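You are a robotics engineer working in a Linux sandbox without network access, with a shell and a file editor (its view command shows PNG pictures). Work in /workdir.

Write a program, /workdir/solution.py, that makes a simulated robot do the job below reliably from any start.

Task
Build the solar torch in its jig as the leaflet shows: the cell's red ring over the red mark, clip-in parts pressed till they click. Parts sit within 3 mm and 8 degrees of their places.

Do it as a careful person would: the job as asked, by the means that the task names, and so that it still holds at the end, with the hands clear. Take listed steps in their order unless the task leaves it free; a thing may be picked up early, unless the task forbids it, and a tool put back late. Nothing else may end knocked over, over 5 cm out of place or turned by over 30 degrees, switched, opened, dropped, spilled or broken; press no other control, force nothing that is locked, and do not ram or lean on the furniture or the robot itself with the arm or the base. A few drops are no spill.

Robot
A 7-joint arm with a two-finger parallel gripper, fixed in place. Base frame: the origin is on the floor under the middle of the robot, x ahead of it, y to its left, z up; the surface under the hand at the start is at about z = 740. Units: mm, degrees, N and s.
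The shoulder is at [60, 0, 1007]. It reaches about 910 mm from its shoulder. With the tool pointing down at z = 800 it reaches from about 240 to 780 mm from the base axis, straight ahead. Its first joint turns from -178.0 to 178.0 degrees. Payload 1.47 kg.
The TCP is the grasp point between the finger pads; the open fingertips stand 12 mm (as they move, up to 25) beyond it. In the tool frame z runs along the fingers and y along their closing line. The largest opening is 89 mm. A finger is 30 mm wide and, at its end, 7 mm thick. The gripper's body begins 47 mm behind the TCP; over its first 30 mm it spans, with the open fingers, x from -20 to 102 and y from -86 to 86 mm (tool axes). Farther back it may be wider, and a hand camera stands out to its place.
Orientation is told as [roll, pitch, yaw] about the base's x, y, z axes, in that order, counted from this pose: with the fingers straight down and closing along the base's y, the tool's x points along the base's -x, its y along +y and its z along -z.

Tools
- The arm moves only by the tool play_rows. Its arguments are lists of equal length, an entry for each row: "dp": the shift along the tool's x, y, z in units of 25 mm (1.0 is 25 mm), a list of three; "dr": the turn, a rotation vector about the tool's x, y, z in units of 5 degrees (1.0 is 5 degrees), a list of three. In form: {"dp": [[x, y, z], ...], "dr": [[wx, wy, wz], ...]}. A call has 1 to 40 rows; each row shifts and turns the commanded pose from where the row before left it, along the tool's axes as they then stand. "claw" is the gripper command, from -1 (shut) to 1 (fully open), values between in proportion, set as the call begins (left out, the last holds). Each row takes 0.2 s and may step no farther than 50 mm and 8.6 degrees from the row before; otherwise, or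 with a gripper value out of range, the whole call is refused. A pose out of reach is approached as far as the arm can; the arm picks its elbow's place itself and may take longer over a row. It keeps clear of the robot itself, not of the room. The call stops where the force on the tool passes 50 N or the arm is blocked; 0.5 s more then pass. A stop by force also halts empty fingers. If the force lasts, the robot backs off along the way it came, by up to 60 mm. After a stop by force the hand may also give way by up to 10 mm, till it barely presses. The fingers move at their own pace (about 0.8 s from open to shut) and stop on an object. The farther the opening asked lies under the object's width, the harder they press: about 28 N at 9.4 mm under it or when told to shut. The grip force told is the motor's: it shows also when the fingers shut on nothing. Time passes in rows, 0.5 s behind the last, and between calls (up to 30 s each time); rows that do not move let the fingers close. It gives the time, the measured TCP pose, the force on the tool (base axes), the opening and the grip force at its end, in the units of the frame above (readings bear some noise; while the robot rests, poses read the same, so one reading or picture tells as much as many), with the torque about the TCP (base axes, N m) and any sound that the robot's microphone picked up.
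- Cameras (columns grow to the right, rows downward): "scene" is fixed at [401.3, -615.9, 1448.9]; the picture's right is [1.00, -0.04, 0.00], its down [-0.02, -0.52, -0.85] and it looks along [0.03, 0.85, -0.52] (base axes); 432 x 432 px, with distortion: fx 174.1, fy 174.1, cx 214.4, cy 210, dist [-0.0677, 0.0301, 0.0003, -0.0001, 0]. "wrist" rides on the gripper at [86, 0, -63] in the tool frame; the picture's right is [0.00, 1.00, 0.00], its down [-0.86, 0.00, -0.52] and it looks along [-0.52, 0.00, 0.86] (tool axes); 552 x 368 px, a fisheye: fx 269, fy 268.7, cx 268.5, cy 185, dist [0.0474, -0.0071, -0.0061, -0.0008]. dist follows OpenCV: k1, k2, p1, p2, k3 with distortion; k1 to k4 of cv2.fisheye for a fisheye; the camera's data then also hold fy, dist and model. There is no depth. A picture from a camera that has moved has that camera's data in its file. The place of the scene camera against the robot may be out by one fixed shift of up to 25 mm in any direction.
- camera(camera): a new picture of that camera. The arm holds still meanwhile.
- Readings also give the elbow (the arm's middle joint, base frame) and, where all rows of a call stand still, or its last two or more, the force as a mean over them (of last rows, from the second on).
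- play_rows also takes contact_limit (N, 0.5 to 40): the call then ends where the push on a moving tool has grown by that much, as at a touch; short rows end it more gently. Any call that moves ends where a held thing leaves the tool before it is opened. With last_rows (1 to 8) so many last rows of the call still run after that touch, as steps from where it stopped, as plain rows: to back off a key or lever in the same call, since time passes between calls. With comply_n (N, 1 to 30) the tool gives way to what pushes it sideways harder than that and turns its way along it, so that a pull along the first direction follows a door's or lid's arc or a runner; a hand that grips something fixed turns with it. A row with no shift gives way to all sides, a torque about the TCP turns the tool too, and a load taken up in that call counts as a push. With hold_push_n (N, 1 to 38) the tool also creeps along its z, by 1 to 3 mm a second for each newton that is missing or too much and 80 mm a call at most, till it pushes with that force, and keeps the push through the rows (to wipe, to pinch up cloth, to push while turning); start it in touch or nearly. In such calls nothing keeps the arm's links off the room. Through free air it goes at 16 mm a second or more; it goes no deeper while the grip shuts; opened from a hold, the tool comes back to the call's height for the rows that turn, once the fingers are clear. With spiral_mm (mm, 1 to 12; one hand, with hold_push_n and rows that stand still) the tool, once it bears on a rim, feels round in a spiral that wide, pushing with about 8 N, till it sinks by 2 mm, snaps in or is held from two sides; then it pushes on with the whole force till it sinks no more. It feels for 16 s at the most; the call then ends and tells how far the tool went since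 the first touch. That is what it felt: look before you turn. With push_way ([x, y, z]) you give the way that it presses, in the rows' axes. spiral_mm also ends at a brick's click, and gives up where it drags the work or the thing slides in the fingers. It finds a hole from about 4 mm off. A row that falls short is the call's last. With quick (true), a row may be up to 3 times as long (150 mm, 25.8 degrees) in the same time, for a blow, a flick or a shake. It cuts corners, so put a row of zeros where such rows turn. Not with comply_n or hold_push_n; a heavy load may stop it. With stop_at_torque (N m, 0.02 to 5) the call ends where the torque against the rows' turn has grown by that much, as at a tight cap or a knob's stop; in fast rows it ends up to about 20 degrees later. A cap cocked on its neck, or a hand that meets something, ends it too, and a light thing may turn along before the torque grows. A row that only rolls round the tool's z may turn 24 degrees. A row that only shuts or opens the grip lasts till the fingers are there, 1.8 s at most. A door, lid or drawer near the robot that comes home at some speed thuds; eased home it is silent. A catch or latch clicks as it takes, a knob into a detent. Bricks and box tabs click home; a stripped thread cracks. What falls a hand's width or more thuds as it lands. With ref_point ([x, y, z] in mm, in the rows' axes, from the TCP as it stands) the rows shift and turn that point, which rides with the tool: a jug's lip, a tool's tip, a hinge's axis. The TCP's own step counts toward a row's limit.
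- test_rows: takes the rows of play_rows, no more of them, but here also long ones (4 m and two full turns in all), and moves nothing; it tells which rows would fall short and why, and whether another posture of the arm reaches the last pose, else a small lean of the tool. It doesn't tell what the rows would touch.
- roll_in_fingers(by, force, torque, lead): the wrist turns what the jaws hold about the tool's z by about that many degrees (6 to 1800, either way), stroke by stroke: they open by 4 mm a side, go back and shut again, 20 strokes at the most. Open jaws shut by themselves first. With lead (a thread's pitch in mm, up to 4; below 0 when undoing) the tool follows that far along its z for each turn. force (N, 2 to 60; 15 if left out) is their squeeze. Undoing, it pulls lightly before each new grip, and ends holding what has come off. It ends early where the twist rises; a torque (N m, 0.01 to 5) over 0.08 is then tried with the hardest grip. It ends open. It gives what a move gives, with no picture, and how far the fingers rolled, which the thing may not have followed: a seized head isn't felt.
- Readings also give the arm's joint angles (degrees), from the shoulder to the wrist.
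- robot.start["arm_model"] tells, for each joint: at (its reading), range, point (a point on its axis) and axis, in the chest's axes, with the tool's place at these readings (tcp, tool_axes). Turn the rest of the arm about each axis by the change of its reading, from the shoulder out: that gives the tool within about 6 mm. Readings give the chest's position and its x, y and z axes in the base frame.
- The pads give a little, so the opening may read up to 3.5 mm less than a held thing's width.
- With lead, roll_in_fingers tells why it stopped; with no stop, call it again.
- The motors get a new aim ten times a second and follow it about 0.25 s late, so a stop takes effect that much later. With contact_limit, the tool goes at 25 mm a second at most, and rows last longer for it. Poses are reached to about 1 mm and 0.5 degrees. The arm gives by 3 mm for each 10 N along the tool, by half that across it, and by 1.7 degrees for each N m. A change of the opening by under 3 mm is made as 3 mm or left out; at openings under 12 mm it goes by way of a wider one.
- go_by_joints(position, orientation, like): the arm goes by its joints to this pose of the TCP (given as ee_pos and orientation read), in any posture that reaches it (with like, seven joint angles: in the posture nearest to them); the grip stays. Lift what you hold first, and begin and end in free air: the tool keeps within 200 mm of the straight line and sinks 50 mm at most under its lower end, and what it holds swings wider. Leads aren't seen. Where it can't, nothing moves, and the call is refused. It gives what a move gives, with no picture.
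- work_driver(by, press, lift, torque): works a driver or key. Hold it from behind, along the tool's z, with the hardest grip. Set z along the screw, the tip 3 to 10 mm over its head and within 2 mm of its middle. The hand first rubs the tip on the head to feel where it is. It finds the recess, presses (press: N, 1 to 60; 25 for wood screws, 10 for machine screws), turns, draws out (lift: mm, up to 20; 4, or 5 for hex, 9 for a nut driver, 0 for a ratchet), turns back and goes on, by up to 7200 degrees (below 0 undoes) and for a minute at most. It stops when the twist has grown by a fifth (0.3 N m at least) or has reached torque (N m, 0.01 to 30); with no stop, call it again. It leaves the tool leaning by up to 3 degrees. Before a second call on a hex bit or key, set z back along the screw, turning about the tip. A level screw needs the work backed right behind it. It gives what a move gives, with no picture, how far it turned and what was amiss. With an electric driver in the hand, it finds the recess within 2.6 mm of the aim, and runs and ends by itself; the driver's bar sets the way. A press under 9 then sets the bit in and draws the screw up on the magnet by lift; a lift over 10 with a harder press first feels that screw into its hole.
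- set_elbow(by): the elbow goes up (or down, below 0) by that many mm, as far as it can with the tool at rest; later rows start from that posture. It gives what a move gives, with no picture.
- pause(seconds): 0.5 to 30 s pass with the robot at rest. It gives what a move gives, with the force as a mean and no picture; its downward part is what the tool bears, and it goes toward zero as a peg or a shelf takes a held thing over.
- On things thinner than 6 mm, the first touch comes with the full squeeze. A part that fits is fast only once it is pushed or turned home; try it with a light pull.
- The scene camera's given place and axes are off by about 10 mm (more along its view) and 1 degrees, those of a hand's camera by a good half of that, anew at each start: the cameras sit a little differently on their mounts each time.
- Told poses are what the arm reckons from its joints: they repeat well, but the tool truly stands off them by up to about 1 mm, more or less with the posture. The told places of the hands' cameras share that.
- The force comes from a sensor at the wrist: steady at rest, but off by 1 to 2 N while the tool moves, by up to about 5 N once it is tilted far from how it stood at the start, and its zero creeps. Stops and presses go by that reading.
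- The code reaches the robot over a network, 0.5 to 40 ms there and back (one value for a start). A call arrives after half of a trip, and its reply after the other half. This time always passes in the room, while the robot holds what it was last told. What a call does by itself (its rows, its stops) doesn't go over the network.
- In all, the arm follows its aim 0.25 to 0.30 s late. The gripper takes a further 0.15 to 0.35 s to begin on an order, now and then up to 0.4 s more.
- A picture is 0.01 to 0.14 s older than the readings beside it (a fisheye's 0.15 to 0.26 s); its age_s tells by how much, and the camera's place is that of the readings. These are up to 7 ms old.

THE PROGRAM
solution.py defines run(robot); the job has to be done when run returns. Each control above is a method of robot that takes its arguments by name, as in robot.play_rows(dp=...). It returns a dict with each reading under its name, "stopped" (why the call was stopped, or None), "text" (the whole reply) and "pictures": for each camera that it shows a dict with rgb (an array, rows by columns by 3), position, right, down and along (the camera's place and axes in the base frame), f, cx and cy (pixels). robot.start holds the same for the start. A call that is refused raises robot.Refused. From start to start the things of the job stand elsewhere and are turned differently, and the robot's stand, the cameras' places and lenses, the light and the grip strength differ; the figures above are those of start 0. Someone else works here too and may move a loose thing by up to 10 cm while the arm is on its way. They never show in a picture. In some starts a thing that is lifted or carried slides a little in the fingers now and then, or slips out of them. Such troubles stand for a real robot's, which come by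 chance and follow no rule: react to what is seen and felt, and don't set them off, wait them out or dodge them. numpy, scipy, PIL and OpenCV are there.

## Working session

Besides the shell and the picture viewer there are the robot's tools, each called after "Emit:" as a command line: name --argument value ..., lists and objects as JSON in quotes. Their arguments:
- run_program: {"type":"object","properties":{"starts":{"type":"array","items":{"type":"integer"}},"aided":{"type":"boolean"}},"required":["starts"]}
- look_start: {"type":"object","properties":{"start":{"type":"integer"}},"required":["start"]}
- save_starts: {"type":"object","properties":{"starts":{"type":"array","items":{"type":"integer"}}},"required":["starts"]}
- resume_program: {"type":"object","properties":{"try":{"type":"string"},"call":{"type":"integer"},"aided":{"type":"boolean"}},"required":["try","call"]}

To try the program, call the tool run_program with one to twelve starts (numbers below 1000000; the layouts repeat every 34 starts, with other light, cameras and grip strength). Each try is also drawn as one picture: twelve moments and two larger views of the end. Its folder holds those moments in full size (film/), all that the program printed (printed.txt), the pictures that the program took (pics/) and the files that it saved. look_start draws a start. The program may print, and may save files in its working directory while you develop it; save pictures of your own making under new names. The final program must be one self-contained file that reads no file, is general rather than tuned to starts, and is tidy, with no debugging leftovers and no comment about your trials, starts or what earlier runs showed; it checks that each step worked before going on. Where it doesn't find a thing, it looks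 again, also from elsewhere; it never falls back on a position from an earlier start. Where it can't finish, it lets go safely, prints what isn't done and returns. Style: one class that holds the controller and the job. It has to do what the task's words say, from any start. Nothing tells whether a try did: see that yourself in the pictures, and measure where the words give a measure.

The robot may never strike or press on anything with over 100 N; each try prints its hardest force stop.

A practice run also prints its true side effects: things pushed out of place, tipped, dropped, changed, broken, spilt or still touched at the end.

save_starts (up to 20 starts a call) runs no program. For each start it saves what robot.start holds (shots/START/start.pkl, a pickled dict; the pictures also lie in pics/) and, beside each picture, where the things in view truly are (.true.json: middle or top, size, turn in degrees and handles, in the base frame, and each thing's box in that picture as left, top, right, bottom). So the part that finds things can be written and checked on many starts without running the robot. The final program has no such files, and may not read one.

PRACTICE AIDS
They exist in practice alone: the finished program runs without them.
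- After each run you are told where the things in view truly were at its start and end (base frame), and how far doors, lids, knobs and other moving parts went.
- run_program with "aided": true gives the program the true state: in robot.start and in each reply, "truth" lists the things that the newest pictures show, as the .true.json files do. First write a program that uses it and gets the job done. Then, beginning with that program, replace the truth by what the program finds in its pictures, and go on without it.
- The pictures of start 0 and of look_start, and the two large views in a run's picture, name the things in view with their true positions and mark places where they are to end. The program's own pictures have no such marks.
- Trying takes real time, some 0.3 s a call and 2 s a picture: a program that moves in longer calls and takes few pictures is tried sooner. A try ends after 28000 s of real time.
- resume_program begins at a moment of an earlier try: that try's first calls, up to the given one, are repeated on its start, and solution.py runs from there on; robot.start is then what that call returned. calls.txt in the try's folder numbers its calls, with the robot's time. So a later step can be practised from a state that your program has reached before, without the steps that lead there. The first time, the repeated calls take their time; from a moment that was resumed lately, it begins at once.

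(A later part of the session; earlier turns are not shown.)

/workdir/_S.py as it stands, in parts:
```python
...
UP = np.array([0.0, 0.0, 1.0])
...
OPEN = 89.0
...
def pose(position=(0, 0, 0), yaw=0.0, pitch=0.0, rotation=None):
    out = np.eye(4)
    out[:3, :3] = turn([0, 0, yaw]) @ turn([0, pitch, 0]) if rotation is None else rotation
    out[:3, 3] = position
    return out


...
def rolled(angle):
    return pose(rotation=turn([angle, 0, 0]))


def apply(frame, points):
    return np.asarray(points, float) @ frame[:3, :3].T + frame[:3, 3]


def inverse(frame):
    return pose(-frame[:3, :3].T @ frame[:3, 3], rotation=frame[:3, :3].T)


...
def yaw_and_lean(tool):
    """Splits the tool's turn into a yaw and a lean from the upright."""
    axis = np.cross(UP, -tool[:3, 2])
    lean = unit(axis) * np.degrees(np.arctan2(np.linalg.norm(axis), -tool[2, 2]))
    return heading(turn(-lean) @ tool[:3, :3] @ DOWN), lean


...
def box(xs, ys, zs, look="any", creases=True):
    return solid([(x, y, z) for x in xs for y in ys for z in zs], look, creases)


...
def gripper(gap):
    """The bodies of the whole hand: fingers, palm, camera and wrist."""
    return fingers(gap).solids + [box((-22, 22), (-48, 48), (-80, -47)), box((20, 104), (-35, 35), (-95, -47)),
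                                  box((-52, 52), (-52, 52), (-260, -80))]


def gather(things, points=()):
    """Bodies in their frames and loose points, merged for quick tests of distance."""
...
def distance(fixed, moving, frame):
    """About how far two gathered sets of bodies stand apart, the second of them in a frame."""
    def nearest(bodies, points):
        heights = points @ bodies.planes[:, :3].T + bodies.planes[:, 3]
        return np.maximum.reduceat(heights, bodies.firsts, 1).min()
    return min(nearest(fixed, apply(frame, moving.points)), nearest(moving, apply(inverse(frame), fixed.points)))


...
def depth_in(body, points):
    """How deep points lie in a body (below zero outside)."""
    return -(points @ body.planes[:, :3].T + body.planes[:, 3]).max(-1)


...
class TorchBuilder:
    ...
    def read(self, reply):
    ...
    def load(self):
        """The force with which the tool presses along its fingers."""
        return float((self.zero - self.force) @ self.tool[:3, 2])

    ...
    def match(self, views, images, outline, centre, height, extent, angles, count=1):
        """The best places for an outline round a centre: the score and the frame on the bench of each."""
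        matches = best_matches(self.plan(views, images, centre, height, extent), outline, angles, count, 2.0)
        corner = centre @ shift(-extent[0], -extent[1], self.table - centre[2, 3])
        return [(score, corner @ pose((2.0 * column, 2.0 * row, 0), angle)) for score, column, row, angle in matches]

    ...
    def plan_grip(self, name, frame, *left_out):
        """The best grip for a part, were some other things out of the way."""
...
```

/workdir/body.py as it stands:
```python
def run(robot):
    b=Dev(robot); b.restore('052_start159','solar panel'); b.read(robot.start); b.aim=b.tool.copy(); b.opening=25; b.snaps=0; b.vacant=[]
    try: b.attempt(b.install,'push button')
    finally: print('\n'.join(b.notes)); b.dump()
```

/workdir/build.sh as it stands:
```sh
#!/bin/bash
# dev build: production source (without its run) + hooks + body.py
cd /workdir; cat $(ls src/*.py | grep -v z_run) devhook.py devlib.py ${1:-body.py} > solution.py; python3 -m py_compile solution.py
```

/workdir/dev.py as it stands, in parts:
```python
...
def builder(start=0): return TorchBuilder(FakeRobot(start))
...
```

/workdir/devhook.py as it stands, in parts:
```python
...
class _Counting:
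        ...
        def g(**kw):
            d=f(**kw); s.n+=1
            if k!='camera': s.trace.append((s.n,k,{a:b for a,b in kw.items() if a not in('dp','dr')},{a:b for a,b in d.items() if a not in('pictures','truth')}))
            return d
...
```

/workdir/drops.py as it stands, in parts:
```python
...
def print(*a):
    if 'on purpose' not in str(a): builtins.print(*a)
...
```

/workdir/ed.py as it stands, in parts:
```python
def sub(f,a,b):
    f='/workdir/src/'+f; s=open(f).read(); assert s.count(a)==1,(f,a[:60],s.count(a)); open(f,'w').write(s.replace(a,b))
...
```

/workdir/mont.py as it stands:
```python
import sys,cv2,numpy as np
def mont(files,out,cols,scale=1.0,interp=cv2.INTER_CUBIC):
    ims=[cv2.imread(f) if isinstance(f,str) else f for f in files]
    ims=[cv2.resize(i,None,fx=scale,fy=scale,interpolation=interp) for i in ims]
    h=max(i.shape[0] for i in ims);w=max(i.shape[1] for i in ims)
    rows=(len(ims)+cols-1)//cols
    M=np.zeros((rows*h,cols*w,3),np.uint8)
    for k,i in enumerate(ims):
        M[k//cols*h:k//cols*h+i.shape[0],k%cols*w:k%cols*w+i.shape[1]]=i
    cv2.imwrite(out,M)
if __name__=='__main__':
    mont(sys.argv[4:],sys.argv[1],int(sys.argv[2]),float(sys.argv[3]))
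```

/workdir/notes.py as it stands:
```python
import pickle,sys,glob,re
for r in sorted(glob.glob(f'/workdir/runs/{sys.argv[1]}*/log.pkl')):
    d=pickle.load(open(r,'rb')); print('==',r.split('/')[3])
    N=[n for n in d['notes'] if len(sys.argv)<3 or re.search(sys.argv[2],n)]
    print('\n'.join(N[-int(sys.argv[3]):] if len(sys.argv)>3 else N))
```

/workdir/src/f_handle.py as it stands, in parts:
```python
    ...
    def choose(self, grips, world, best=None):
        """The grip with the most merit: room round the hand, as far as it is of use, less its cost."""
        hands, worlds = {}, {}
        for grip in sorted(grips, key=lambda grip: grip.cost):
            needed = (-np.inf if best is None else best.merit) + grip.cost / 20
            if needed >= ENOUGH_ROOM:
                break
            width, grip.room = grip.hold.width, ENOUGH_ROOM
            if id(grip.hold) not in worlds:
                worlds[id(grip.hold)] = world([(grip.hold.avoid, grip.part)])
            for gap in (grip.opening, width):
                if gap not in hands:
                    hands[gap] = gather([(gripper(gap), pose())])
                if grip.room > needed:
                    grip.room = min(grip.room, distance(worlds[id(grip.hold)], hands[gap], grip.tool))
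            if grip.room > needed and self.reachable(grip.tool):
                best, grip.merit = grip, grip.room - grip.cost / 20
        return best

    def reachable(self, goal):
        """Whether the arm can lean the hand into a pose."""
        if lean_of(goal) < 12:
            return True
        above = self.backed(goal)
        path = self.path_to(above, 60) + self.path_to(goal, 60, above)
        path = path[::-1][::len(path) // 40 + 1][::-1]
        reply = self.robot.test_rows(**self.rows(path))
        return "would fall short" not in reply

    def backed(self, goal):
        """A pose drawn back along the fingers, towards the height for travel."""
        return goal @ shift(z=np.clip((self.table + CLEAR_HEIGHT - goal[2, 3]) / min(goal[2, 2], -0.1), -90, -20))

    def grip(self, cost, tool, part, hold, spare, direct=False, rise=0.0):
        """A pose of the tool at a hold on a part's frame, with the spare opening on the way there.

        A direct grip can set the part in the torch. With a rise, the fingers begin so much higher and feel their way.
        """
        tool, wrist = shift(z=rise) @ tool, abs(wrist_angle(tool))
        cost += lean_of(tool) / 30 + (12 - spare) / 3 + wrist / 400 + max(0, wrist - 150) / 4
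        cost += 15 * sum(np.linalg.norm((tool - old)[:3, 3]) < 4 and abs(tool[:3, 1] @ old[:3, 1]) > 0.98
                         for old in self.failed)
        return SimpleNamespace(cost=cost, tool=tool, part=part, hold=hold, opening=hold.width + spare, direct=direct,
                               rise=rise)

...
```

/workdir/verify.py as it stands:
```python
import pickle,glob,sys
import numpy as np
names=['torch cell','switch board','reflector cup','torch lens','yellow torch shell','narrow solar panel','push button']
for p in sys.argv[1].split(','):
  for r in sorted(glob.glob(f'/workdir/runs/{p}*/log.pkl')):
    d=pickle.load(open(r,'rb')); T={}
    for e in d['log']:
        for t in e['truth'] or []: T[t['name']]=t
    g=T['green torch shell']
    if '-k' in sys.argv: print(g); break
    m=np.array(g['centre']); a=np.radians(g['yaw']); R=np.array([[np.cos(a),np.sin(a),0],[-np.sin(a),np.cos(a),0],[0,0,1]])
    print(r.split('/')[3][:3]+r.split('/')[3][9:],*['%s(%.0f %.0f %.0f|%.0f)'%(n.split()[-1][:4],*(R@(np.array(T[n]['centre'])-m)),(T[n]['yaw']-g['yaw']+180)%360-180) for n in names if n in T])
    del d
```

```bash
cd /workdir && rm -rf src_bak_054 && cp -r src src_bak_054 && python3 - <<'EOF'
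from ed import *
sub('f_handle.py','''            if grip.room > needed and self.reachable(grip.tool):
''','''            if grip.room > needed and self.overhangs(grip.tool):
                grip.room -= 0.5
            if grip.room > needed and self.reachable(grip.tool):
''')
sub('f_handle.py','''    def reachable(self, goal):
''','''    def overhangs(self, goal):
        """Whether the hand's body comes to stand over things of another job, which may be tall."""
        points = np.vstack([self.clutter + UP * height for height in (55, 110)])
        return any((depth_in(body, apply(inverse(tool), points)) > -8).any()
                   for tool in (goal, self.backed(goal)) for body in gripper(OPEN)[6:])

    def reachable(self, goal):
''')
EOF
cat ed.py; cat t17.py
```

```text
def sub(f,a,b):
    f='/workdir/src/'+f; s=open(f).read(); assert s.count(a)==1,(f,a[:60],s.count(a)); open(f,'w').write(s.replace(a,b))
def cut(f,a,z,b):
    """replace from the start of a up to (not including) z"""
    f='/workdir/src/'+f; s=open(f).read(); assert s.count(a)==1,(f,a[:60],s.count(a)); i=s.index(a); j=s.index(z,i+1) if z else len(s)
    open(f,'w').write(s[:i]+b+s[j:])
from dev import *
import time
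exec([l for l in open('devhook.py').read().split('\n')+open('devlib.py').read().split('\n') if l.startswith('def sh')][0])
r=glob.glob('runs/049_start90')[0]; b,vs=loadlog(r); d=pickle.load(open(r+'/log.pkl','rb'))
b.reachable=lambda g:True; b.failed=[]
for name,f in (('reflector',pose((17,-110,1.4),0,89.6)),('reflector',pose((42.9,62.3,5.3),-115,80.2)),('green shell',pose((0,-115,0))@rolled(180)),('yellow shell',pose((0,-115,22.5),0,-4)@rolled(180)),('solar panel',pose((0,-115,3))@rolled(180)),('switch board',pose((0,-115,11),0,40)@rolled(180)),('push button',pose((0,-115,6.5),0,90)),('push button',pose((0,-115,10),0,180)),('lens',pose((0,-115,1.5),0,90)),('cell',pose((0,-115,32.3),0,90))):
    b.where.pop('reflector',None); f=b.jig@f; b.astray={name}; t=time.time()
    g=b.plan_grip(name,f); rel=inverse(g.part)@g.tool
    c,o=min(layings(PARTS[name],inverse(rel),g.hold),key=lambda o:o[0])
    print(name,round(g.cost,1),round(g.room,1),g.hold.width,sh(rel),round(lean_of(g.tool)),'->',round(c,1),sh(o@inverse(rel)),round(lean_of(o)),'fall',round(lowest(PARTS[name].figure.bulk,o@inverse(rel))-3,1),round(time.time()-t,1),'s')
```

```bash
cd /workdir && cat > t21.py <<'EOF'
import sys,re,time
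from dev import *
exec([l for l in open('devlib.py').read().split('\n')+open('devhook.py').read().split('\n') if l.startswith('def sh')][0])
for p in sys.argv[1].split(','):
  for r in sorted(glob.glob(f'/workdir/runs/{p}*/log.pkl')):
    d=pickle.load(open(r,'rb')); T={}
    for e in d['log']:
        for t in e['truth'] or []: T[(t['name'],round(t['centre'][0]/25),round(t['centre'][1]/25))]=t
    B=[]
    for t in T.values():
        if any(w in t['name'] for w in ('torch','narrow solar','push button','reflector cup','switch board','leaflet')): continue
        sx,sy,_=np.array(t['size'])/2
        B.append((t['name'],gather([([box((-sx,sx),(-sy,sy),t['foot_top_z'])],pose((*t['centre'][:2],0),t['yaw']))]),t['centre']))
    marks=sorted(d['marks'].values(),key=lambda m:m[0]); last=None
    for n in d['notes']:
        m=re.match(r'(\d+) looked (.*) [\d.]+ \((\S+) (\S+) (\S+) y(\S+) p(\S+) r(\S+)\)',n)
        if m: last=m
        if ' grip ' in n and last and last[2] in n and abs(float(last[3]))>150:
            b=builder(0); k=int(last[1]); b.__dict__.update([s for c,s in marks if c<=k][-1]); b.reachable=lambda g:True
            v=[float(x) for x in last.groups()[2:]]; f=b.jig@pose(v[:3],v[3],v[4])@rolled(v[5]); out=[]
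            for on in (0,1):
                if not on: b.overhangs=lambda g:False
                else: del b.overhangs
                t=time.time(); g=b.plan_grip(last[2],f); H=gather([(gripper(g.opening),pose())])
                dist=min((round(min(distance(q,H,g.tool),distance(q,H,b.backed(g.tool))),0),nm) for nm,q,c in B if np.linalg.norm(np.array(c[:2])-g.tool[:2,3])<300) if any(np.linalg.norm(np.array(c[:2])-g.tool[:2,3])<300 for _,_,c in B) else (99,'')
                out.append((g,dist,time.time()-t))
            if not np.allclose(out[0][0].tool,out[1][0].tool) or out[1][1][0]<12:
                print(r.split('/')[3],last[2],v[:2],*[f'| room {g.room:.1f} cost {g.cost:.1f} {g.direct} yaw {yaw_and_lean(inverse(b.jig)@g.tool)[0]:.0f} {dd} {t:.1f}s' for g,dd,t in out])
    del d
EOF
python3 t21.py 049,050,051,052,054
```

```text
049_start52 push button [-223.1, 122.0] | room 2.5 cost 0.0 True yaw -60 (np.float64(12.0), 'thumb bolt') 0.1s | room 2.5 cost 0.0 True yaw -75 (np.float64(22.0), 'thumb bolt') 0.1s
049_start59 green shell [-229.2, 11.2] | room 2.5 cost 0.2 True yaw -95 (np.float64(11.0), 'mirror disc') 0.0s | room 2.5 cost 0.2 True yaw -95 (np.float64(11.0), 'mirror disc') 0.0s
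049_start77 push button [-247.3, 121.2] | room 2.5 cost 0.0 True yaw -60 (np.float64(-6.0), 'thumb bolt') 0.0s | room 2.5 cost 0.1 True yaw -120 (np.float64(14.0), 'bolt holder') 0.1s
050_start111 push button [-247.6, 120.3] | room 2.5 cost 0.0 True yaw -60 (np.float64(-6.0), 'thumb bolt') 0.0s | room 2.5 cost 0.1 True yaw -120 (np.float64(13.0), 'bolt holder') 0.1s
051_start141 reflector [-249.9, 65.4] | room 2.5 cost 20.1 False yaw -96 (np.float64(11.0), 'light bar') 0.7s | room 2.5 cost 21.2 False yaw -103 (np.float64(14.0), 'light bar holder') 0.8s
051_start141 reflector [-251.7, 64.1] | room 2.5 cost 20.1 False yaw -99 (np.float64(10.0), 'light bar') 0.7s | room 2.5 cost 21.2 False yaw -106 (np.float64(14.0), 'light bar holder') 0.8s
051_start146 cell [-262.1, 90.0] | room 2.5 cost 1.1 True yaw -98 (np.float64(8.0), 'thumb bolt') 0.0s | room 2.5 cost 4.0 True yaw -98 (np.float64(16.0), 'light bar holder') 0.1s
052_start149 reflector [-253.3, 26.3] | room 2.5 cost 1.3 True yaw 12 (np.float64(21.0), 'light bar holder') 0.0s | room 2.5 cost 2.3 True yaw -168 (np.float64(21.0), 'light bar holder') 0.0s
052_start153 reflector [243.6, 95.6] | room 2.5 cost 2.2 True yaw 116 (np.float64(10.0), 'component holder') 0.0s | room 2.5 cost 2.2 True yaw 116 (np.float64(10.0), 'component holder') 0.0s
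052_start154 push button [-222.9, 122.2] | room 2.5 cost 0.0 True yaw -60 (np.float64(12.0), 'thumb bolt') 0.0s | room 2.5 cost 0.0 True yaw -75 (np.float64(22.0), 'thumb bolt') 0.1s
052_start155 reflector [237.4, -2.5] | room 2.5 cost 1.4 True yaw 154 (np.float64(17.0), 'component holder') 0.0s | room 2.5 cost 2.3 True yaw -26 (np.float64(17.0), 'component holder') 0.0s
052_start161 green shell [-228.9, 12.0] | room 2.5 cost 0.2 True yaw -95 (np.float64(11.0), 'mirror disc') 0.0s | room 2.0 cost 0.2 True yaw -95 (np.float64(11.0), 'mirror disc') 0.1s
054_start145 push button [-247.2, 121.6] | room 2.5 cost 0.0 True yaw -60 (np.float64(-6.0), 'thumb bolt') 0.0s | room 2.5 cost 0.1 True yaw -120 (np.float64(14.0), 'bolt holder') 0.1s
054_start162 yellow shell [196.5, -93.0] | room 2.5 cost 1.0 True yaw -123 (np.float64(40.0), 'relay') 0.0s | room 2.5 cost 4.2 True yaw 57 (np.float64(51.0), 'component holder') 0.0s
054_start164 reflector [-244.9, 110.5] | room 2.5 cost 1.1 True yaw -93 (np.float64(6.0), 'light bar') 0.0s | room 2.5 cost 1.9 True yaw -89 (np.float64(17.0), 'light bar holder') 0.0s
054_start164 reflector [-245.2, 32.9] | room 2.5 cost 39.1 False yaw -66 (np.float64(-5.0), 'thumb bolt') 7.4s | room 2.5 cost 39.3 False yaw -170 (np.float64(33.0), 'mirror disc') 7.6s
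054_start164 reflector [-245.2, 33.0] | room 2.5 cost 39.1 False yaw -67 (np.float64(-5.0), 'thumb bolt') 7.1s | room 2.5 cost 39.4 False yaw -172 (np.float64(33.0), 'mirror disc') 7.5s
054_start168 push button [191.1, 67.4] | room 2.5 cost 20.8 False yaw -135 (np.float64(41.0), 'capacitor') 1.6s | room 2.5 cost 21.1 False yaw 45 (np.float64(42.0), 'relay') 1.9s
```

```bash
cd /workdir && python3 - <<'EOF'
from ed import *
sub('f_handle.py','max(0, wrist - 150) / 4','max(0, wrist - 150) ** 2 / 40')
EOF
cat > slips.py <<'EOF'
import pickle,glob,sys,re,collections
C=collections.Counter(); n=0
for p in sys.argv[1].split(','):
  for r in sorted(glob.glob(f'/workdir/runs/{p}*/log.pkl')):
    if 'calls.txt' not in ' '.join(glob.glob(r[:-7]+'*')): continue
    if 'def drop' in open(r[:-7]+'solution.py').read() and 'class Dropper' in open(r[:-7]+'solution.py').read(): continue
    d=pickle.load(open(r,'rb')); N=d.get('notes',[]); last=None; out=[]
    if not any('height' in x for x in N): continue
    n+=1
    for x in N:
        m=re.match(r'\d+ grip ([a-z ]+?) -?\d',x)
        if m: last=m[1]
        if '!!' in x and ('left the' in x or 'slipped' in x): C[last]+=1; out.append(last)
    if out: print(r.split('/')[3],out)
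print(n,C)
EOF
python3 slips.py 028,029,030,031,032,035,049,050,051,052,054; cat drops.py
```

```text
028_start8 ['green shell']
029_start12 ['push button']
030_start18 [None, 'yellow shell', 'yellow shell']
031_start18 ['push button']
032_start24 [None]
035_start18 ['green shell']
035_start25 ['push button']
049_start52 ['cell']
049_start59 ['yellow shell', 'yellow shell']
051_start137 ['reflector', 'solar panel', 'push button']
051_start141 ['reflector']
051_start146 ['reflector', 'cell', 'switch board']
051_start147 ['push button']
052_start149 ['switch board']
052_start150 ['switch board', 'solar panel']
052_start152 ['reflector', 'yellow shell']
052_start154 ['solar panel']
054_start158 ['reflector', 'lens']
054_start164 ['reflector']
054_start167 ['green shell']
87 Counter({'reflector': 6, 'push button': 5, 'yellow shell': 5, 'green shell': 3, 'solar panel': 3, 'switch board': 3, None: 2, 'cell': 2, 'lens': 1})
class Dropper(Dev):
    """dev only: lets go of each part once on its way to the jig"""
    which=None
    def __init__(self,robot):
        super().__init__(robot); self.dropped=set(); self.rng=np.random.default_rng(int(abs(robot.start['pictures']['scene']['position'][0])*1000)%99991+SEED)
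    def insert(self,name):
        if name in self.dropped or (self.which and name not in self.which): return super().insert(name)
        self.dropped.add(name); held=self.holding
        goal=shift(z=PARTS[name].hover+22)@self.torch@PARTS[name].seat@inverse(held.frame)
        start,end=(shift(z=max(0,self.table+CLEAR_HEIGHT-f[2,3]))@f for f in (self.aim,goal))
        path=self.path_to(start,20)+self.path_to(end,25,start)
        k=int(self.rng.integers(1,max(2,len(path)-5)))
        self.opening=held.width+16
        if not self.play(path[:k]): raise Miss("real slip")
        self.play(path[k:k+4],2,claw=2*self.opening/OPEN-1); self.aim=self.tool.copy()
        self.note('DROP',name,k,len(path),sh(inverse(self.jig)@self.tool))
        self.free_hand(); self.marks['drop '+name]=(self.robot.n,self.state())
        raise Miss('dropped on purpose')
    def attempt(self,step,*a):
        try: return super().attempt(step,*a)
        except Trouble as e:
            if not a or not isinstance(a[0],str) or a[0] in('green shell','yellow shell'): raise
            print('GIVEUP',a[0],e); self.note('GIVEUP',a[0],e); self.done.append(a[0]); self.where.pop(a[0],None); self.free_hand()
SEED=0
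import builtins
def print(*a):
    if 'on purpose' not in str(a): builtins.print(*a)
def run(robot):
    b=Dropper(robot)
    try: b.build()
    finally: b.dump()
```

```bash
cd /workdir && python3 notes.py 054_start158 'lens|!!' | cut -c1-150; sed -i 's/^SEED=.*/SEED=5/' drops.py; ./build.sh drops.py
```

```text
== 054_start158
64 !! Miss stopped in row 24: the held thing left the tool; the commanded pose is now the measured one
208 looked lens 0.62 (103.3 143.7 26.0 y1.6 p-0.0 r0.0)
208 grip lens 2.5 0.2 True 46 58 (12.4 0.0 19.8 y180.0 p-0.0 r180.0) 0
218 !! Miss stopped in row 8: the held thing left the tool; the commanded pose is now the measured one
226 looked lens 0.71 (104.1 144.0 24.2 y1.9 p-0.4 r0.0)
232 looked lens 0.65 (104.0 144.1 23.9 y1.8 p-0.2 r0.0)
232 grip lens 2.5 0.2 True 46 58 (12.4 -0.0 22.7 y-180.0 p-0.0 r180.0) 0
248 held lens -1.3 0.0 0.58
263 top lens -0.1 -0.1 0
267 top lens -0.4 -0.4 0
271 seated lens (0.2 0.2 -0.0 y-0.2 p0.2 r-0.0) 0.84
```

Emit:
run_program --starts '[170,173,176,179,182,185]' --aided true

```text
start 170: the program ran to its end; ended at 1911 s after 884 calls; force stops 0; side effects: none; picture: runs/055_start170/film.png
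truly, at the start (base frame, mm): green torch shell middle [569.0, 182.0, 751.0], turned 8.0 degrees; switch board middle [768.0, -30.0, 769.0], turned -96.0 degrees; reflector cup middle [694.0, -26.0, 762.0], turned -161.0 degrees; torch lens middle [749.0, -137.0, 766.0], turned -96.0 degrees; torch cell middle [732.0, 45.0, 758.0], turned 84.0 degrees; yellow torch shell middle [571.0, -198.0, 753.0], turned -38.0 degrees; narrow solar panel middle [778.0, 40.0, 764.0], turned -96.0 degrees; mirror disc middle [572.0, 286.0, 748.0], turned -90.0 degrees; lantern globe middle [572.0, 368.0, 777.0], turned -90.0 degrees; lamp core middle [572.0, 443.0, 759.0], turned -82.0 degrees
truly, at the end (base frame, mm): green torch shell middle [608.0, -22.0, 768.0], turned -90.0 degrees; yellow torch shell middle [608.0, -22.0, 793.0], turned -90.0 degrees; narrow solar panel middle [608.0, 15.0, 799.0], turned -89.0 degrees; push button middle [608.0, -36.0, 802.0], turned -104.0 degrees; torch parts holder middle [748.0, -33.0, 759.0], turned -96.0 degrees; torch leaflet middle [927.0, -52.0, 873.0], turned -88.0 degrees; blue terminal block middle [602.0, -329.0, 755.0], turned -90.0 degrees; relay middle [657.0, -329.0, 761.0], turned -90.0 degrees; mirror disc middle [572.0, 286.0, 748.0], turned -90.0 degrees; capacitor middle [712.0, -329.0, 765.0], turned -90.0 degrees; light bar middle [667.0, 305.0, 769.0], turned -90.0 degrees; thumb bolt middle [773.0, 302.0, 814.0], turned -90.0 degrees; yellow fuse middle [602.0, -379.0, 755.0], turned -90.0 degrees; grey terminal block middle [657.0, -379.0, 755.0], turned -90.0 degrees; light bar middle [667.0, 347.0, 769.0], turned -90.0 degrees; component holder middle [657.0, -379.0, 746.0], turned -90.0 degrees
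Trying again: real slip.
Trying again: the lens is not home.
Trying again: the fingers did not get hold of the solar panel.
Trying again: real slip.
The torch is built.

start 173: the program ran to its end; ended at 3307 s after 1339 calls; force stops 0; side effects: none; picture: runs/055_start173/film.png
truly, at the start (base frame, mm): green torch shell middle [384.0, -478.0, 751.0], turned -86.0 degrees; switch board middle [169.0, -634.0, 769.0], turned 178.0 degrees; reflector cup middle [194.0, -448.0, 753.0], turned 4.0 degrees; torch lens middle [60.0, -622.0, 766.0], turned 178.0 degrees; torch cell middle [240.0, -591.0, 758.0], turned -2.0 degrees; yellow torch shell middle [-30.0, -625.0, 753.0], turned -75.0 degrees; narrow solar panel middle [238.0, -638.0, 764.0], turned 178.0 degrees; push button middle [109.0, -542.0, 753.0], turned -78.0 degrees; mirror disc middle [486.0, -472.0, 748.0], turned -180.0 degrees; lantern globe middle [568.0, -472.0, 777.0], turned 180.0 degrees
truly, at the end (base frame, mm): green torch shell middle [178.0, -508.0, 768.0], turned 180.0 degrees; reflector cup middle [201.0, -426.0, 753.0], turned 39.0 degrees; yellow torch shell middle [178.0, -508.0, 793.0], turned -180.0 degrees; narrow solar panel middle [215.0, -508.0, 799.0], turned -179.0 degrees; push button middle [164.0, -508.0, 802.0], turned -77.0 degrees; torch parts holder middle [164.0, -614.0, 759.0], turned 179.0 degrees; blue terminal block middle [-129.0, -502.0, 755.0], turned 180.0 degrees; relay middle [-130.0, -557.0, 761.0], turned 180.0 degrees; torch leaflet middle [80.0, -824.0, 873.0], turned 180.0 degrees; capacitor middle [-130.0, -612.0, 765.0], turned -180.0 degrees; mirror disc middle [486.0, -472.0, 748.0], turned -180.0 degrees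; light bar middle [504.0, -567.0, 769.0], turned -180.0 degrees; grey terminal block middle [-179.0, -557.0, 755.0], turned 180.0 degrees; thumb bolt middle [501.0, -673.0, 814.0], turned -180.0 degrees; component holder middle [-180.0, -557.0, 746.0], turned -180.0 degrees; capacitor middle [-180.0, -612.0, 765.0], turned 0.0 degrees
Trying again: stopped in row 7: the held thing left the tool; the commanded pose is now the measured one.
Trying again: stopped in row 16: the held thing left the tool; the commanded pose is now the measured one.
Trying again: stopped in row 13: the held thing left the tool; the commanded pose is now the measured one.
Trying again: the reflector is no longer where it was.
Trying again: the reflector is no longer where it was.
Trying again: the reflector is no longer where it was.
Trying again: the reflector is no longer where it was.
Trying again: stopped in row 17: the held thing left the tool; the commanded pose is now the measured one.
GIVEUP reflector a step failed again and again
Trying again: the lens is not home.
Trying again: the lens is not home.
Trying again: the lens is not home.
Trying again: the lens is not home.
Trying again: the lens is not home.
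GIVEUP lens a step failed again and again
Trying again: the fingers did not get hold of the yellow shell.
Trying again: the fingers did not get hold of the yellow shell.
Trying again: the fingers did not get hold of the yellow shell.
Trying again: the fingers did not get hold of the yellow shell.
Trying again: stopped in row 6: the held thing left the tool; the commanded pose is now the measured one.
Trying again: the fingers did not get hold of the solar panel.
solution.py:1757: RuntimeWarning: invalid value encountered in arcsin
  def sh(f): return '(%.1f %.1f %.1f y%.1f p%.1f r%.1f)'%(*f[:3,3],heading(f),-np.degrees(np.arcsin(f[2,0])),np.degrees(np.arctan2(f[2,1],f[2,2])))
Trying again: the push button is not home.
Trying again: the push button is not home.
Trying again: the push button is not home.
Trying again: the push button is not home.
Trying again: the push button is not home.
GIVEUP push button a step failed again and again
The torch is built.

start 176: the program ran to its end; ended at 2269 s after 1118 calls; force stops 0; side effects: none; picture: runs/055_start176/film.png
truly, at the start (base frame, mm): green torch shell middle [487.0, 147.0, 751.0], turned -14.0 degrees; switch board middle [724.0, -14.0, 769.0], turned -93.0 degrees; reflector cup middle [610.0, -41.0, 753.0], turned 56.0 degrees; torch lens middle [711.0, -123.0, 766.0], turned -93.0 degrees; torch cell middle [682.0, 58.0, 758.0], turned 87.0 degrees; yellow torch shell middle [396.0, -161.0, 753.0], turned -174.0 degrees; narrow solar panel middle [729.0, 55.0, 764.0], turned -93.0 degrees; push button middle [641.0, -189.0, 745.0], turned 87.0 degrees; lantern globe middle [522.0, 368.0, 777.0], turned -90.0 degrees; lamp core middle [522.0, 443.0, 759.0], turned -82.0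 degrees; mirror disc middle [522.0, 286.0, 748.0], turned -90.0 degrees; light bar middle [617.0, 347.0, 769.0], turned -90.0 degrees; light bar middle [617.0, 389.0, 769.0], turned -90.0 degrees; light bar middle [617.0, 305.0, 769.0], turned -90.0 degrees; light bar middle [617.0, 431.0, 769.0], turned -90.0 degrees; light bar holder middle [617.0, 368.0, 749.0], turned -90.0 degrees
truly, at the end (base frame, mm): green torch shell middle [557.0, -22.0, 768.0], turned -90.0 degrees; torch lens middle [557.0, -98.0, 780.0], turned -89.0 degrees; yellow torch shell middle [557.0, -22.0, 793.0], turned -89.0 degrees; narrow solar panel middle [699.0, 48.0, 756.0], turned -88.0 degrees; push button middle [557.0, -36.0, 802.0], turned -11.0 degrees; torch parts holder middle [704.0, -19.0, 759.0], turned -93.0 degrees; torch leaflet middle [884.0, 43.0, 873.0], turned -92.0 degrees; blue terminal block middle [552.0, -329.0, 755.0], turned -90.0 degrees; relay middle [607.0, -329.0, 761.0], turned -90.0 degrees; mirror disc middle [522.0, 286.0, 748.0], turned -90.0 degrees; capacitor middle [662.0, -329.0, 765.0], turned -90.0 degrees; light bar middle [617.0, 305.0, 769.0], turned -90.0 degrees; thumb bolt middle [723.0, 302.0, 814.0], turned -90.0 degrees; yellow fuse middle [552.0, -379.0, 755.0], turned -90.0 degrees; grey terminal block middle [607.0, -379.0, 755.0], turned -90.0 degrees; light bar middle [617.0, 347.0, 769.0], turned -90.0 degrees
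Trying again: the fingers did not get hold of the lens.
Trying again: the fingers did not get hold of the lens.
Trying again: the lens is not home.
Trying again: the lens is no longer where it was.
Trying again: the lens is no longer where it was.
GIVEUP lens a step failed again and again
Trying again: the fingers did not get hold of the solar panel.
Trying again: the fingers did not get hold of the solar panel.
Trying again: the fingers did not get hold of the solar panel.
Trying again: the fingers did not get hold of the solar panel.
Trying again: the fingers did not get hold of the solar panel.
GIVEUP solar panel a step failed again and again
The torch is built.

start 179: the program ran to its end; ended at 2211 s after 1037 calls; force stops 0; side effects: none; picture: runs/055_start179/film.png
truly, at the start (base frame, mm): green torch shell middle [629.0, 264.0, 751.0], turned 5.0 degrees; switch board middle [689.0, 81.0, 769.0], turned -84.0 degrees; reflector cup middle [604.0, 28.0, 760.0], turned 180.0 degrees; torch lens middle [692.0, -28.0, 766.0], turned -84.0 degrees; torch cell middle [638.0, 146.0, 758.0], turned 96.0 degrees; yellow torch shell middle [544.0, -120.0, 753.0], turned -17.0 degrees; narrow solar panel middle [684.0, 151.0, 764.0], turned -84.0 degrees; push button middle [678.0, 325.0, 745.0], turned -50.0 degrees; blue terminal block middle [552.0, -229.0, 755.0], turned -90.0 degrees; yellow fuse middle [552.0, -279.0, 755.0], turned -90.0 degrees; relay middle [607.0, -230.0, 761.0], turned -90.0 degrees; green terminal block middle [552.0, -330.0, 755.0], turned 90.0 degrees; grey terminal block middle [607.0, -279.0, 755.0], turned -90.0 degrees; component holder middle [607.0, -280.0, 746.0], turned -90.0 degrees; relay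 middle [607.0, -330.0, 761.0], turned 90.0 degrees; capacitor middle [662.0, -230.0, 765.0], turned -90.0 degrees
truly, at the end (base frame, mm): green torch shell middle [557.0, 78.0, 768.0], turned -90.0 degrees; yellow torch shell middle [557.0, 78.0, 793.0], turned -90.0 degrees; narrow solar panel middle [737.0, 161.0, 741.0], turned -68.0 degrees; push button middle [668.0, 306.0, 747.0], turned -30.0 degrees; thumb bolt middle [723.0, 403.0, 814.0], turned -89.0 degrees; thumb bolt middle [723.0, 453.0, 814.0], turned -90.0 degrees; light bar middle [617.0, 404.0, 769.0], turned -90.0 degrees; light bar middle [617.0, 446.0, 769.0], turned -90.0 degrees; mirror disc middle [522.0, 386.0, 748.0], turned -90.0 degrees; light bar holder middle [617.0, 467.0, 749.0], turned -90.0 degrees; light bar middle [617.0, 488.0, 769.0], turned -90.0 degrees; bolt holder middle [722.0, 478.0, 756.0], turned -90.0 degrees; lantern pillar middle [722.0, 505.0, 794.0], turned -90.0 degrees; lantern globe middle [522.0, 468.0, 777.0], turned -90.0 degrees; light bar middle [617.0, 530.0, 769.0], turned -90.0 degrees; lantern pillar middle [722.0, 553.0, 794.0], turned -90.0 degrees
Trying again: stopped in row 6: the held thing left the tool; the commanded pose is now the measured one.
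Trying again: real slip.
GIVEUP solar panel the solar panel was not found
Trying again: stopped in row 7: the held thing left the tool; the commanded pose is now the measured one.
solution.py:1757: RuntimeWarning: invalid value encountered in arcsin
  def sh(f): return '(%.1f %.1f %.1f y%.1f p%.1f r%.1f)'%(*f[:3,3],heading(f),-np.degrees(np.arcsin(f[2,0])),np.degrees(np.arctan2(f[2,1],f[2,2])))
Trying again: the fingers did not get hold of the push button.
Trying again: the fingers did not get hold of the push button.
Trying again: the fingers did not get hold of the push button.
Trying again: the fingers did not get hold of the push button.
GIVEUP push button a step failed again and again
The torch is built.

start 182: the program ran to its end; ended at 1827 s after 898 calls; force stops 0; side effects: none; picture: runs/055_start182/film.png
truly, at the start (base frame, mm): green torch shell middle [233.0, -502.0, 751.0], turned -113.0 degrees; switch board middle [33.0, -667.0, 769.0], turned 180.0 degrees; reflector cup middle [10.0, -584.0, 753.0], turned 99.0 degrees; torch lens middle [-76.0, -659.0, 766.0], turned 180.0 degrees; torch cell middle [103.0, -623.0, 758.0], turned 0.0 degrees; yellow torch shell middle [-156.0, -477.0, 753.0], turned 119.0 degrees; narrow solar panel middle [103.0, -669.0, 764.0], turned 180.0 degrees; push button middle [-164.0, -614.0, 745.0], turned -144.0 degrees; blue terminal block middle [-279.0, -502.0, 755.0], turned 180.0 degrees; relay middle [-280.0, -557.0, 761.0], turned 180.0 degrees; capacitor middle [-280.0, -612.0, 765.0], turned -180.0 degrees; yellow fuse middle [-329.0, -502.0, 755.0], turned 180.0 degrees; grey terminal block middle [-329.0, -557.0, 755.0], turned 180.0 degrees; component holder middle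 [-330.0, -557.0, 746.0], turned -180.0 degrees; capacitor middle [-330.0, -612.0, 765.0], turned 0.0 degrees; torch parts holder middle [28.0, -647.0, 759.0], turned 180.0 degrees
truly, at the end (base frame, mm): green torch shell middle [28.0, -508.0, 768.0], turned -180.0 degrees; yellow torch shell middle [28.0, -508.0, 793.0], turned -180.0 degrees; narrow solar panel middle [65.0, -507.0, 799.0], turned -179.0 degrees; push button middle [13.0, -508.0, 802.0], turned 143.0 degrees; torch parts holder middle [27.0, -648.0, 759.0], turned -180.0 degrees; torch leaflet middle [-75.0, -830.0, 873.0], turned -175.0 degrees; blue terminal block middle [-279.0, -502.0, 755.0], turned 180.0 degrees; relay middle [-280.0, -557.0, 761.0], turned 180.0 degrees; mirror disc middle [336.0, -472.0, 748.0], turned -180.0 degrees; capacitor middle [-280.0, -612.0, 765.0], turned -180.0 degrees; light bar middle [354.0, -567.0, 769.0], turned -180.0 degrees; thumb bolt middle [351.0, -673.0, 814.0], turned -180.0 degrees; grey terminal block middle [-329.0, -557.0, 755.0], turned 180.0 degrees; light bar middle [396.0, -567.0, 769.0], turned -180.0 degrees; component holder middle [-330.0, -557.0, 746.0], turned -180.0 degrees; capacitor middle [-330.0, -612.0, 765.0], turned 0.0 degrees
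Trying again: stopped in row 18: the held thing left the tool; the commanded pose is now the measured one.
The torch is built.

start 185: the program ran to its end; ended at 2483 s after 1258 calls; force stops 0; side effects: none; picture: runs/055_start185/film.png
truly, at the start (base frame, mm): green torch shell middle [148.0, -450.0, 751.0], turned -54.0 degrees; switch board middle [27.0, -694.0, 769.0], turned -179.0 degrees; reflector cup middle [45.0, -596.0, 753.0], turned -104.0 degrees; torch lens middle [-82.0, -687.0, 766.0], turned -179.0 degrees; torch cell middle [96.0, -648.0, 758.0], turned 1.0 degrees; yellow torch shell middle [-171.0, -626.0, 753.0], turned -112.0 degrees; narrow solar panel middle [97.0, -695.0, 764.0], turned -179.0 degrees; blue terminal block middle [-279.0, -502.0, 755.0], turned 180.0 degrees; yellow fuse middle [-329.0, -502.0, 755.0], turned 180.0 degrees; green terminal block middle [-380.0, -502.0, 755.0], turned 0.0 degrees; relay middle [-280.0, -557.0, 761.0], turned 180.0 degrees; grey terminal block middle [-329.0, -557.0, 755.0], turned 180.0 degrees; component holder middle [-330.0, -557.0, 746.0], turned -180.0 degrees; relay middle [-380.0, -557.0, 761.0], turned 0.0 degrees; capacitor middle [-280.0, -612.0, 765.0], turned -180.0 degrees; capacitor middle [-330.0, -612.0, 765.0], turned 0.0 degrees
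truly, at the end (base frame, mm): green torch shell middle [27.0, -508.0, 768.0], turned 180.0 degrees; switch board middle [23.0, -621.0, 755.0], turned -179.0 degrees; torch lens middle [-68.0, -570.0, 741.0], turned -152.0 degrees; yellow torch shell middle [27.0, -508.0, 793.0], turned 180.0 degrees; narrow solar panel middle [80.0, -602.0, 742.0], turned -176.0 degrees; push button middle [12.0, -508.0, 802.0], turned -69.0 degrees; torch parts holder middle [21.0, -674.0, 759.0], turned -179.0 degrees; torch leaflet middle [-4.0, -834.0, 873.0], turned -180.0 degrees; mirror disc middle [336.0, -472.0, 748.0], turned -180.0 degrees; capacitor middle [-280.0, -612.0, 765.0], turned -180.0 degrees; light bar middle [354.0, -567.0, 769.0], turned -180.0 degrees; thumb bolt middle [351.0, -673.0, 814.0], turned -180.0 degrees; component holder middle [-330.0, -557.0, 746.0], turned -180.0 degrees; capacitor middle [-330.0, -612.0, 765.0], turned 0.0 degrees; light bar middle [396.0, -567.0, 769.0], turned -180.0 degrees; lantern globe middle [418.0, -472.0, 777.0], turned 180.0 degrees
Trying again: the cell is not home.
Trying again: the fingers did not get hold of the switch board.
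Trying again: the fingers did not get hold of the switch board.
GIVEUP switch board the fingers have no room at the switch board
Trying again: stopped in row 32: the held thing left the tool; the commanded pose is now the measured one.
Trying again: the fingers did not get hold of the lens.
Trying again: the fingers did not get hold of the lens.
GIVEUP lens the fingers have no room at the lens
Trying again: the fingers did not get hold of the solar panel.
Trying again: the fingers did not get hold of the solar panel.
Trying again: the fingers did not get hold of the solar panel.
Trying again: the fingers did not get hold of the solar panel.
Trying again: the fingers did not get hold of the solar panel.
GIVEUP solar panel a step failed again and again
The torch is built.
```

```bash
cd /workdir; cat res.py; cat dropview.py; python3 notes.py 055_start173 | awk '/reflector/{f=1} f' | head -48 | cut -c1-150
```

```text
# res.py RUN MARK [part] [all]: builds a dev solution that goes on from a mark of an earlier run (finds the mark by the call's time)
import sys,pickle,os,glob
jobs={}
for a in sys.argv[1:]:
    run,mark=a.split(':'); d=pickle.load(open(f'runs/{run}/log.pkl','rb'))
    mark=[m for m in d['marks'] if m.startswith(mark)][0]
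    n=d['marks'][mark][0]; t=[r['time'] for k,_,_,r in d['trace'] if k<=n and 'time' in r][-1]
    jobs[run,mark]=t; print(run,mark,'call',n,'t',t)
open('body.py','w').write(f'''JOBS={jobs!r}
def run(robot):
    b=Dev(robot); (run,mark),_=min(JOBS.items(),key=lambda j:abs(j[1]-robot.start['time'])+np.linalg.norm(_pk.load(open('/workdir/runs/'+j[0][0]+'/log.pkl','rb'))['marks'][j[0][1]][1]['tool'][:3,3]-b.tool[:3,3]))
    b.restore(run,mark); b.vacant=[]; b.read(robot.start); b.aim=b.tool.copy()
    name=mark[5:] if mark.startswith('drop ') else [p for p in PARTS if p not in b.done][0]
    try: b.snaps=0; b.attempt(b.install,name); print('OK',name)
    except Trouble as e: print('FAILED',e)
    finally: b.dump()
''')
os.system('./build.sh body.py')
import sys,glob,pickle,re
from dev import *
TN={'green shell':'green torch shell','cell':'torch cell','switch board':'switch board','reflector':'reflector cup','lens':'torch lens','yellow shell':'yellow torch shell','solar panel':'narrow solar panel','push button':'push button'}
ims=[]
for r in sorted(glob.glob(f'runs/{sys.argv[1]}*')):
    d=pickle.load(open(r+'/log.pkl','rb')); b,vs=loadlog(r)
    for t in d['notes']:
        m=re.match(r'(\d+) DROP ([a-z ]+) \d',t)
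        if not m or (len(sys.argv)>2 and not re.search(sys.argv[2],m.group(2))): continue
        n,name=int(m.group(1)),m.group(2)
        c=[(v,v.truth[TN[name]]) for v,l in zip(vs,d['log']) if n<l['n']<n+24 and TN[name] in v.truth][:3]
        if not c: print(r,name,'unseen'); continue
        P=np.array(c[0][1]['centre'],float)
        k=best_views([v for v,_ in c],P,1) or [0]; v=c[k[0]][0]
        u=pixels(v,P); h=85 if 'shell' in name else 45
        im=cv2.warpAffine(raw(v,.8),np.array([[105/h,0,105-u[0]*105/h],[0,105/h,105-u[1]*105/h]]),(210,210),flags=cv2.INTER_CUBIC)
        q=apply(inverse(b.jig),P)
        cv2.putText(im,f'{r[14:]} {name[:6]} {q[0]:.0f},{q[1]:.0f},{q[2]:.0f}',(2,12),0,.42,(255,255,255),1,cv2.LINE_AA); ims.append((list(TN).index(name),im))
print(grid([i for _,i in sorted(ims,key=lambda t:t[0])],6,'a'))
31 looked reflector 0.75 (-26.6 -59.5 19.8 y-175.7 p-31.9 r0.0)
33 grip reflector 2.5 2.0 True 45.6 57.6 (0.0 0.0 19.9 y-0.0 p-0.0 r-180.0) 35
37 last look (-0.5 0.1 -0.6 y0.2 p0.1 r0.1) 0.86
46 aside (48.0 -112.0 23.0 y-180.0 p-32.0 r0.0) 32
59 looked push button 0.9 (68.6 35.0 6.9 y0.0 p-0.0 r0.0)
59 grip push button 2.0 0.0 True 13 25 (0.0 0.0 28.6 y-0.0 p-0.0 r180.0) 0
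63 last look (-0.1 -0.1 0.0 y0.0 p-0.0 r0.0) 0.92
69 aside (-92.0 -116.0 3.0 y-180.0 p-0.0 r0.0) 0
70 !! Miss stopped in row 7: the held thing left the tool; the commanded pose is now the measured one
77 looked push button 0.96 (35.5 -61.2 7.7 y164.5 p-7.6 r93.5)
83 looked push button 0.95 (35.9 -61.5 7.1 y-10.1 p-2.5 r-90.1)
101 grip push button 2.5 40.2 False 13 25 (-24.7 0.0 4.9 y0.0 p-75.0 r-180.0) 15
105 last look (0.6 0.0 0.2 y0.0 p0.0 r0.0) 0.85
115 aside (-92.0 -116.0 14.6 y-180.0 p29.6 r0.0) 45
116 !! Miss stopped in row 16: the held thing left the tool; the commanded pose is now the measured one
120 height -0.29
124 looked green shell 0.92 (-205.9 -29.8 22.5 y93.4 p-4.2 r0.0)
124 grip green shell 2.5 0.2 True 39.6 51.6 (-24.0 0.0 9.1 y-0.0 p0.0 r-180.0) 4
128 last look (-0.2 0.0 0.0 y-0.1 p-0.0 r-0.0) 0.88
135 DROP green shell 5 17 (-134.8 -33.8 120.3 y57.5 p-2.0 r-178.3)
135 !! Miss dropped on purpose
142 looked green shell 0.91 (-175.7 -52.9 22.5 y85.9 p-4.2 r-0.1)
148 looked green shell 0.93 (-176.0 -53.1 22.1 y86.0 p-4.1 r0.0)
154 looked green shell 0.93 (-176.0 -53.1 22.1 y86.0 p-4.1 r-0.1)
154 grip green shell 2.5 0.2 True 39.6 51.6 (-24.0 -0.0 9.1 y-0.0 p-0.0 r180.0) 4
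158 last look (0.2 0.1 -0.0 y-0.0 p-0.0 r-0.0) 0.91
166 !! Miss stopped in row 13: the held thing left the tool; the commanded pose is now the measured one
173 looked green shell 0.33 (-156.5 -30.1 42.1 y-47.8 p-17.3 r36.6)
185 looked green shell 0.9 (-154.8 -49.0 22.0 y101.4 p-4.0 r0.1)
193 looked green shell 0.91 (-154.6 -48.9 22.3 y101.3 p-4.1 r0.3)
193 grip green shell 2.5 0.2 True 39.6 51.6 (-24.0 0.0 9.1 y-0.0 p0.0 r-180.0) 4
197 last look (0.3 -0.0 -0.0 y-0.1 p-0.0 r-0.0) 0.85
208 held green shell -0.5 0.2 0.77
215 lowered 0 0 (0.4 0.4 0.2 y-0.1 p-0.2 r-0.2) -14.9 None
221 torch (-1.1 -0.2 40.0 y0.0 p-0.0 r0.0) 0.84
221 seated green shell (-0.4 0.0 -0.4 y-0.0 p-0.5 r0.0) 0.9
223 looked cell 0.93 (-62.1 84.5 18.0 y178.3 p-0.0 r0.0)
223 grip cell 2.0 0.2 True 18 30 (0.0 0.0 23.1 y-0.0 p-0.0 r180.0) 0
227 last look (0.4 -0.1 0.0 y0.1 p-0.0 r0.0) 0.84
236 DROP cell 3 26 (-58.4 69.4 120.1 y147.2 p-0.0 r179.7)
236 !! Miss dropped on purpose
243 looked cell 0.9 (-62.6 51.9 9.8 y0.5 p-1.5 r0.0)
249 looked cell 0.9 (-62.6 52.0 9.1 y0.8 p-0.6 r0.0)
267 grip cell 1.8 24.6 False 64.6 70.6 (0.0 0.8 20.6 y-90.0 p30.0 r180.0) 30
271 last look (-0.3 0.3 0.0 y-0.1 p-0.0 r0.0) 0.67
279 aside (148.0 -104.0 12.1 y-180.0 p0.0 r0.0) 30
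294 looked cell 0.89 (147.4 -104.3 9.2 y-179.9 p0.1 r0.0)
294 grip cell 2.5 0.2 True 18 30 (0.0 0.0 23.1 y-0.0 p-0.0 r180.0) 0
```

```bash
cd /workdir && python3 notes.py 055_start173 | awk '/DROP reflector/{f=1} /GIVEUP reflector/{exit} f' | cut -c1-130; python3 notes.py 055_start173 | awk '/DROP push/{f=1} f' | cut -c1-130
```

```text
411 DROP reflector 24 30 (67.6 -7.5 120.1 y13.7 p2.5 r-179.4)
411 !! Miss dropped on purpose
420 looked reflector 0.72 (62.7 -54.2 22.3 y-95.2 p-15.7 r0.0)
426 looked reflector 0.68 (62.7 -54.0 22.1 y-94.9 p-15.1 r0.0)
432 looked reflector 0.73 (-56.0 76.6 26.5 y-91.7 p44.2 r0.0)
438 looked reflector 0.07 (-55.7 78.7 23.3 y-105.3 p44.9 r0.0)
450 looked reflector 0.73 (62.8 -54.1 22.0 y-94.9 p-15.1 r0.0)
451 grip reflector 2.5 1.5 True 45.6 57.6 (0.0 -0.0 19.9 y180.0 p0.0 r180.0) 15
455 last look (0.4 -0.1 -0.0 y0.2 p-1.2 r0.0) 0.03
455 !! Miss the reflector is no longer where it was
463 looked reflector 0.68 (62.7 -54.2 22.0 y-94.8 p-15.4 r0.0)
469 looked reflector 0.68 (62.8 -54.2 22.1 y-94.8 p-15.1 r0.0)
471 grip reflector 2.5 2.5 True 45.6 57.6 (-0.0 0.0 19.9 y180.0 p-0.0 r-180.0) 21
475 last look (0.2 0.1 -0.1 y0.3 p-0.7 r0.1) 0.14
475 !! Miss the reflector is no longer where it was
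483 looked reflector 0.7 (-54.2 75.3 27.7 y-91.6 p44.1 r0.0)
489 looked reflector 0.04 (-55.1 74.3 23.9 y-84.6 p36.0 r0.0)
501 looked reflector 0.7 (62.5 -54.2 22.1 y-95.0 p-15.3 r0.0)
509 looked reflector 0.7 (62.6 -54.1 22.1 y-94.9 p-15.0 r0.0)
513 grip reflector 2.5 16.5 True 45.6 57.6 (0.0 0.0 19.9 y180.0 p-0.0 r-180.0) 15
517 last look (0.3 0.0 0.1 y0.1 p-1.5 r0.0) 0.05
517 !! Miss the reflector is no longer where it was
525 looked reflector 0.7 (62.6 -54.2 22.3 y-94.9 p-15.1 r0.0)
531 looked reflector 0.72 (62.8 -54.1 22.0 y-95.0 p-15.4 r0.0)
536 grip reflector 2.5 17.5 True 45.6 57.6 (0.0 -0.0 19.9 y180.0 p-0.0 r180.0) 21
540 last look (0.4 -0.1 -0.2 y0.8 p-0.2 r0.2) 0.1
540 !! Miss the reflector is no longer where it was
548 looked reflector 0.68 (62.6 -54.0 22.4 y-95.0 p-15.0 r0.0)
554 looked reflector 0.69 (62.7 -54.0 22.2 y-95.0 p-15.2 r0.0)
558 grip reflector 2.5 20.0 False 45.6 57.6 (5.4 0.0 19.2 y-180.0 p-15.0 r180.0) 0
562 last look (0.3 -0.1 -0.4 y-0.1 p-0.5 r-0.0) 0.28
568 aside (24.0 -120.0 23.0 y0.0 p-32.0 r0.0) 17
569 !! Miss stopped in row 17: the held thing left the tool; the commanded pose is now the measured one
1166 DROP push button 9 16 (25.8 -27.3 119.7 y22.8 p-0.0 r-179.9)
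1166 !! Miss dropped on purpose
1173 looked push button 0.96 (31.6 -53.2 0.5 y179.7 p-7.5 r9.1)
1179 looked push button 0.95 (31.7 -53.6 1.2 y179.7 p-7.8 r11.0)
1185 looked push button 0.95 (31.8 -53.6 1.3 y179.7 p-7.9 r11.1)
1190 grip push button 2.0 21.8 False 13 25 (-11.6 0.0 28.3 y0.0 p-15.0 r-180.0) 9
1194 last look (0.0 -0.5 0.1 y0.0 p-0.0 r0.0) 0.88
1206 aside (60.0 -112.0 3.5 y-135.0 p-0.0 r0.0) 15
1217 looked push button 0.88 (57.9 -112.7 0.8 y-135.3 p-0.1 r-0.1)
1217 grip push button 2.5 0.1 True 13 25 (0.0 0.0 28.6 y0.0 p-0.0 r180.0) 0
1221 last look (-1.2 -0.7 0.0 y-0.0 p0.0 r-0.0) 0.8
1230 held push button 0.9 0.0 0.8
1235 lowered 0 0 (-0.0 0.3 1.3 y0.2 p0.1 r-0.1) 21.6 None
1252 top push button -0.2 0.2 0
1253 !! Miss the push button is not home
1260 looked push button 0.97 (14.4 0.6 56.3 y-4.9 p-2.3 r1.3)
1272 top push button -0.3 0.3 0
1273 !! Miss the push button is not home
1280 looked push button 0.96 (14.4 0.7 56.4 y-5.0 p-2.0 r0.9)
1293 top push button 0.0 0.1 0
1294 !! Miss the push button is not home
1301 looked push button 0.99 (13.9 0.2 56.3 y-91.2 p0.5 r2.7)
1313 top push button 0.1 0.1 0
1314 !! Miss the push button is not home
1321 looked push button 0.99 (13.7 0.3 56.4 y-91.2 p0.1 r1.8)
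1336 top push button -0.2 0.2 0
1337 !! Miss the push button is not home
1337 GIVEUP push button a step failed again and again
```

```bash
cd /workdir && python3 dropview.py 055 'board|refl|lens|panel|button'
```

```text
(1050, 1260, 3)
```

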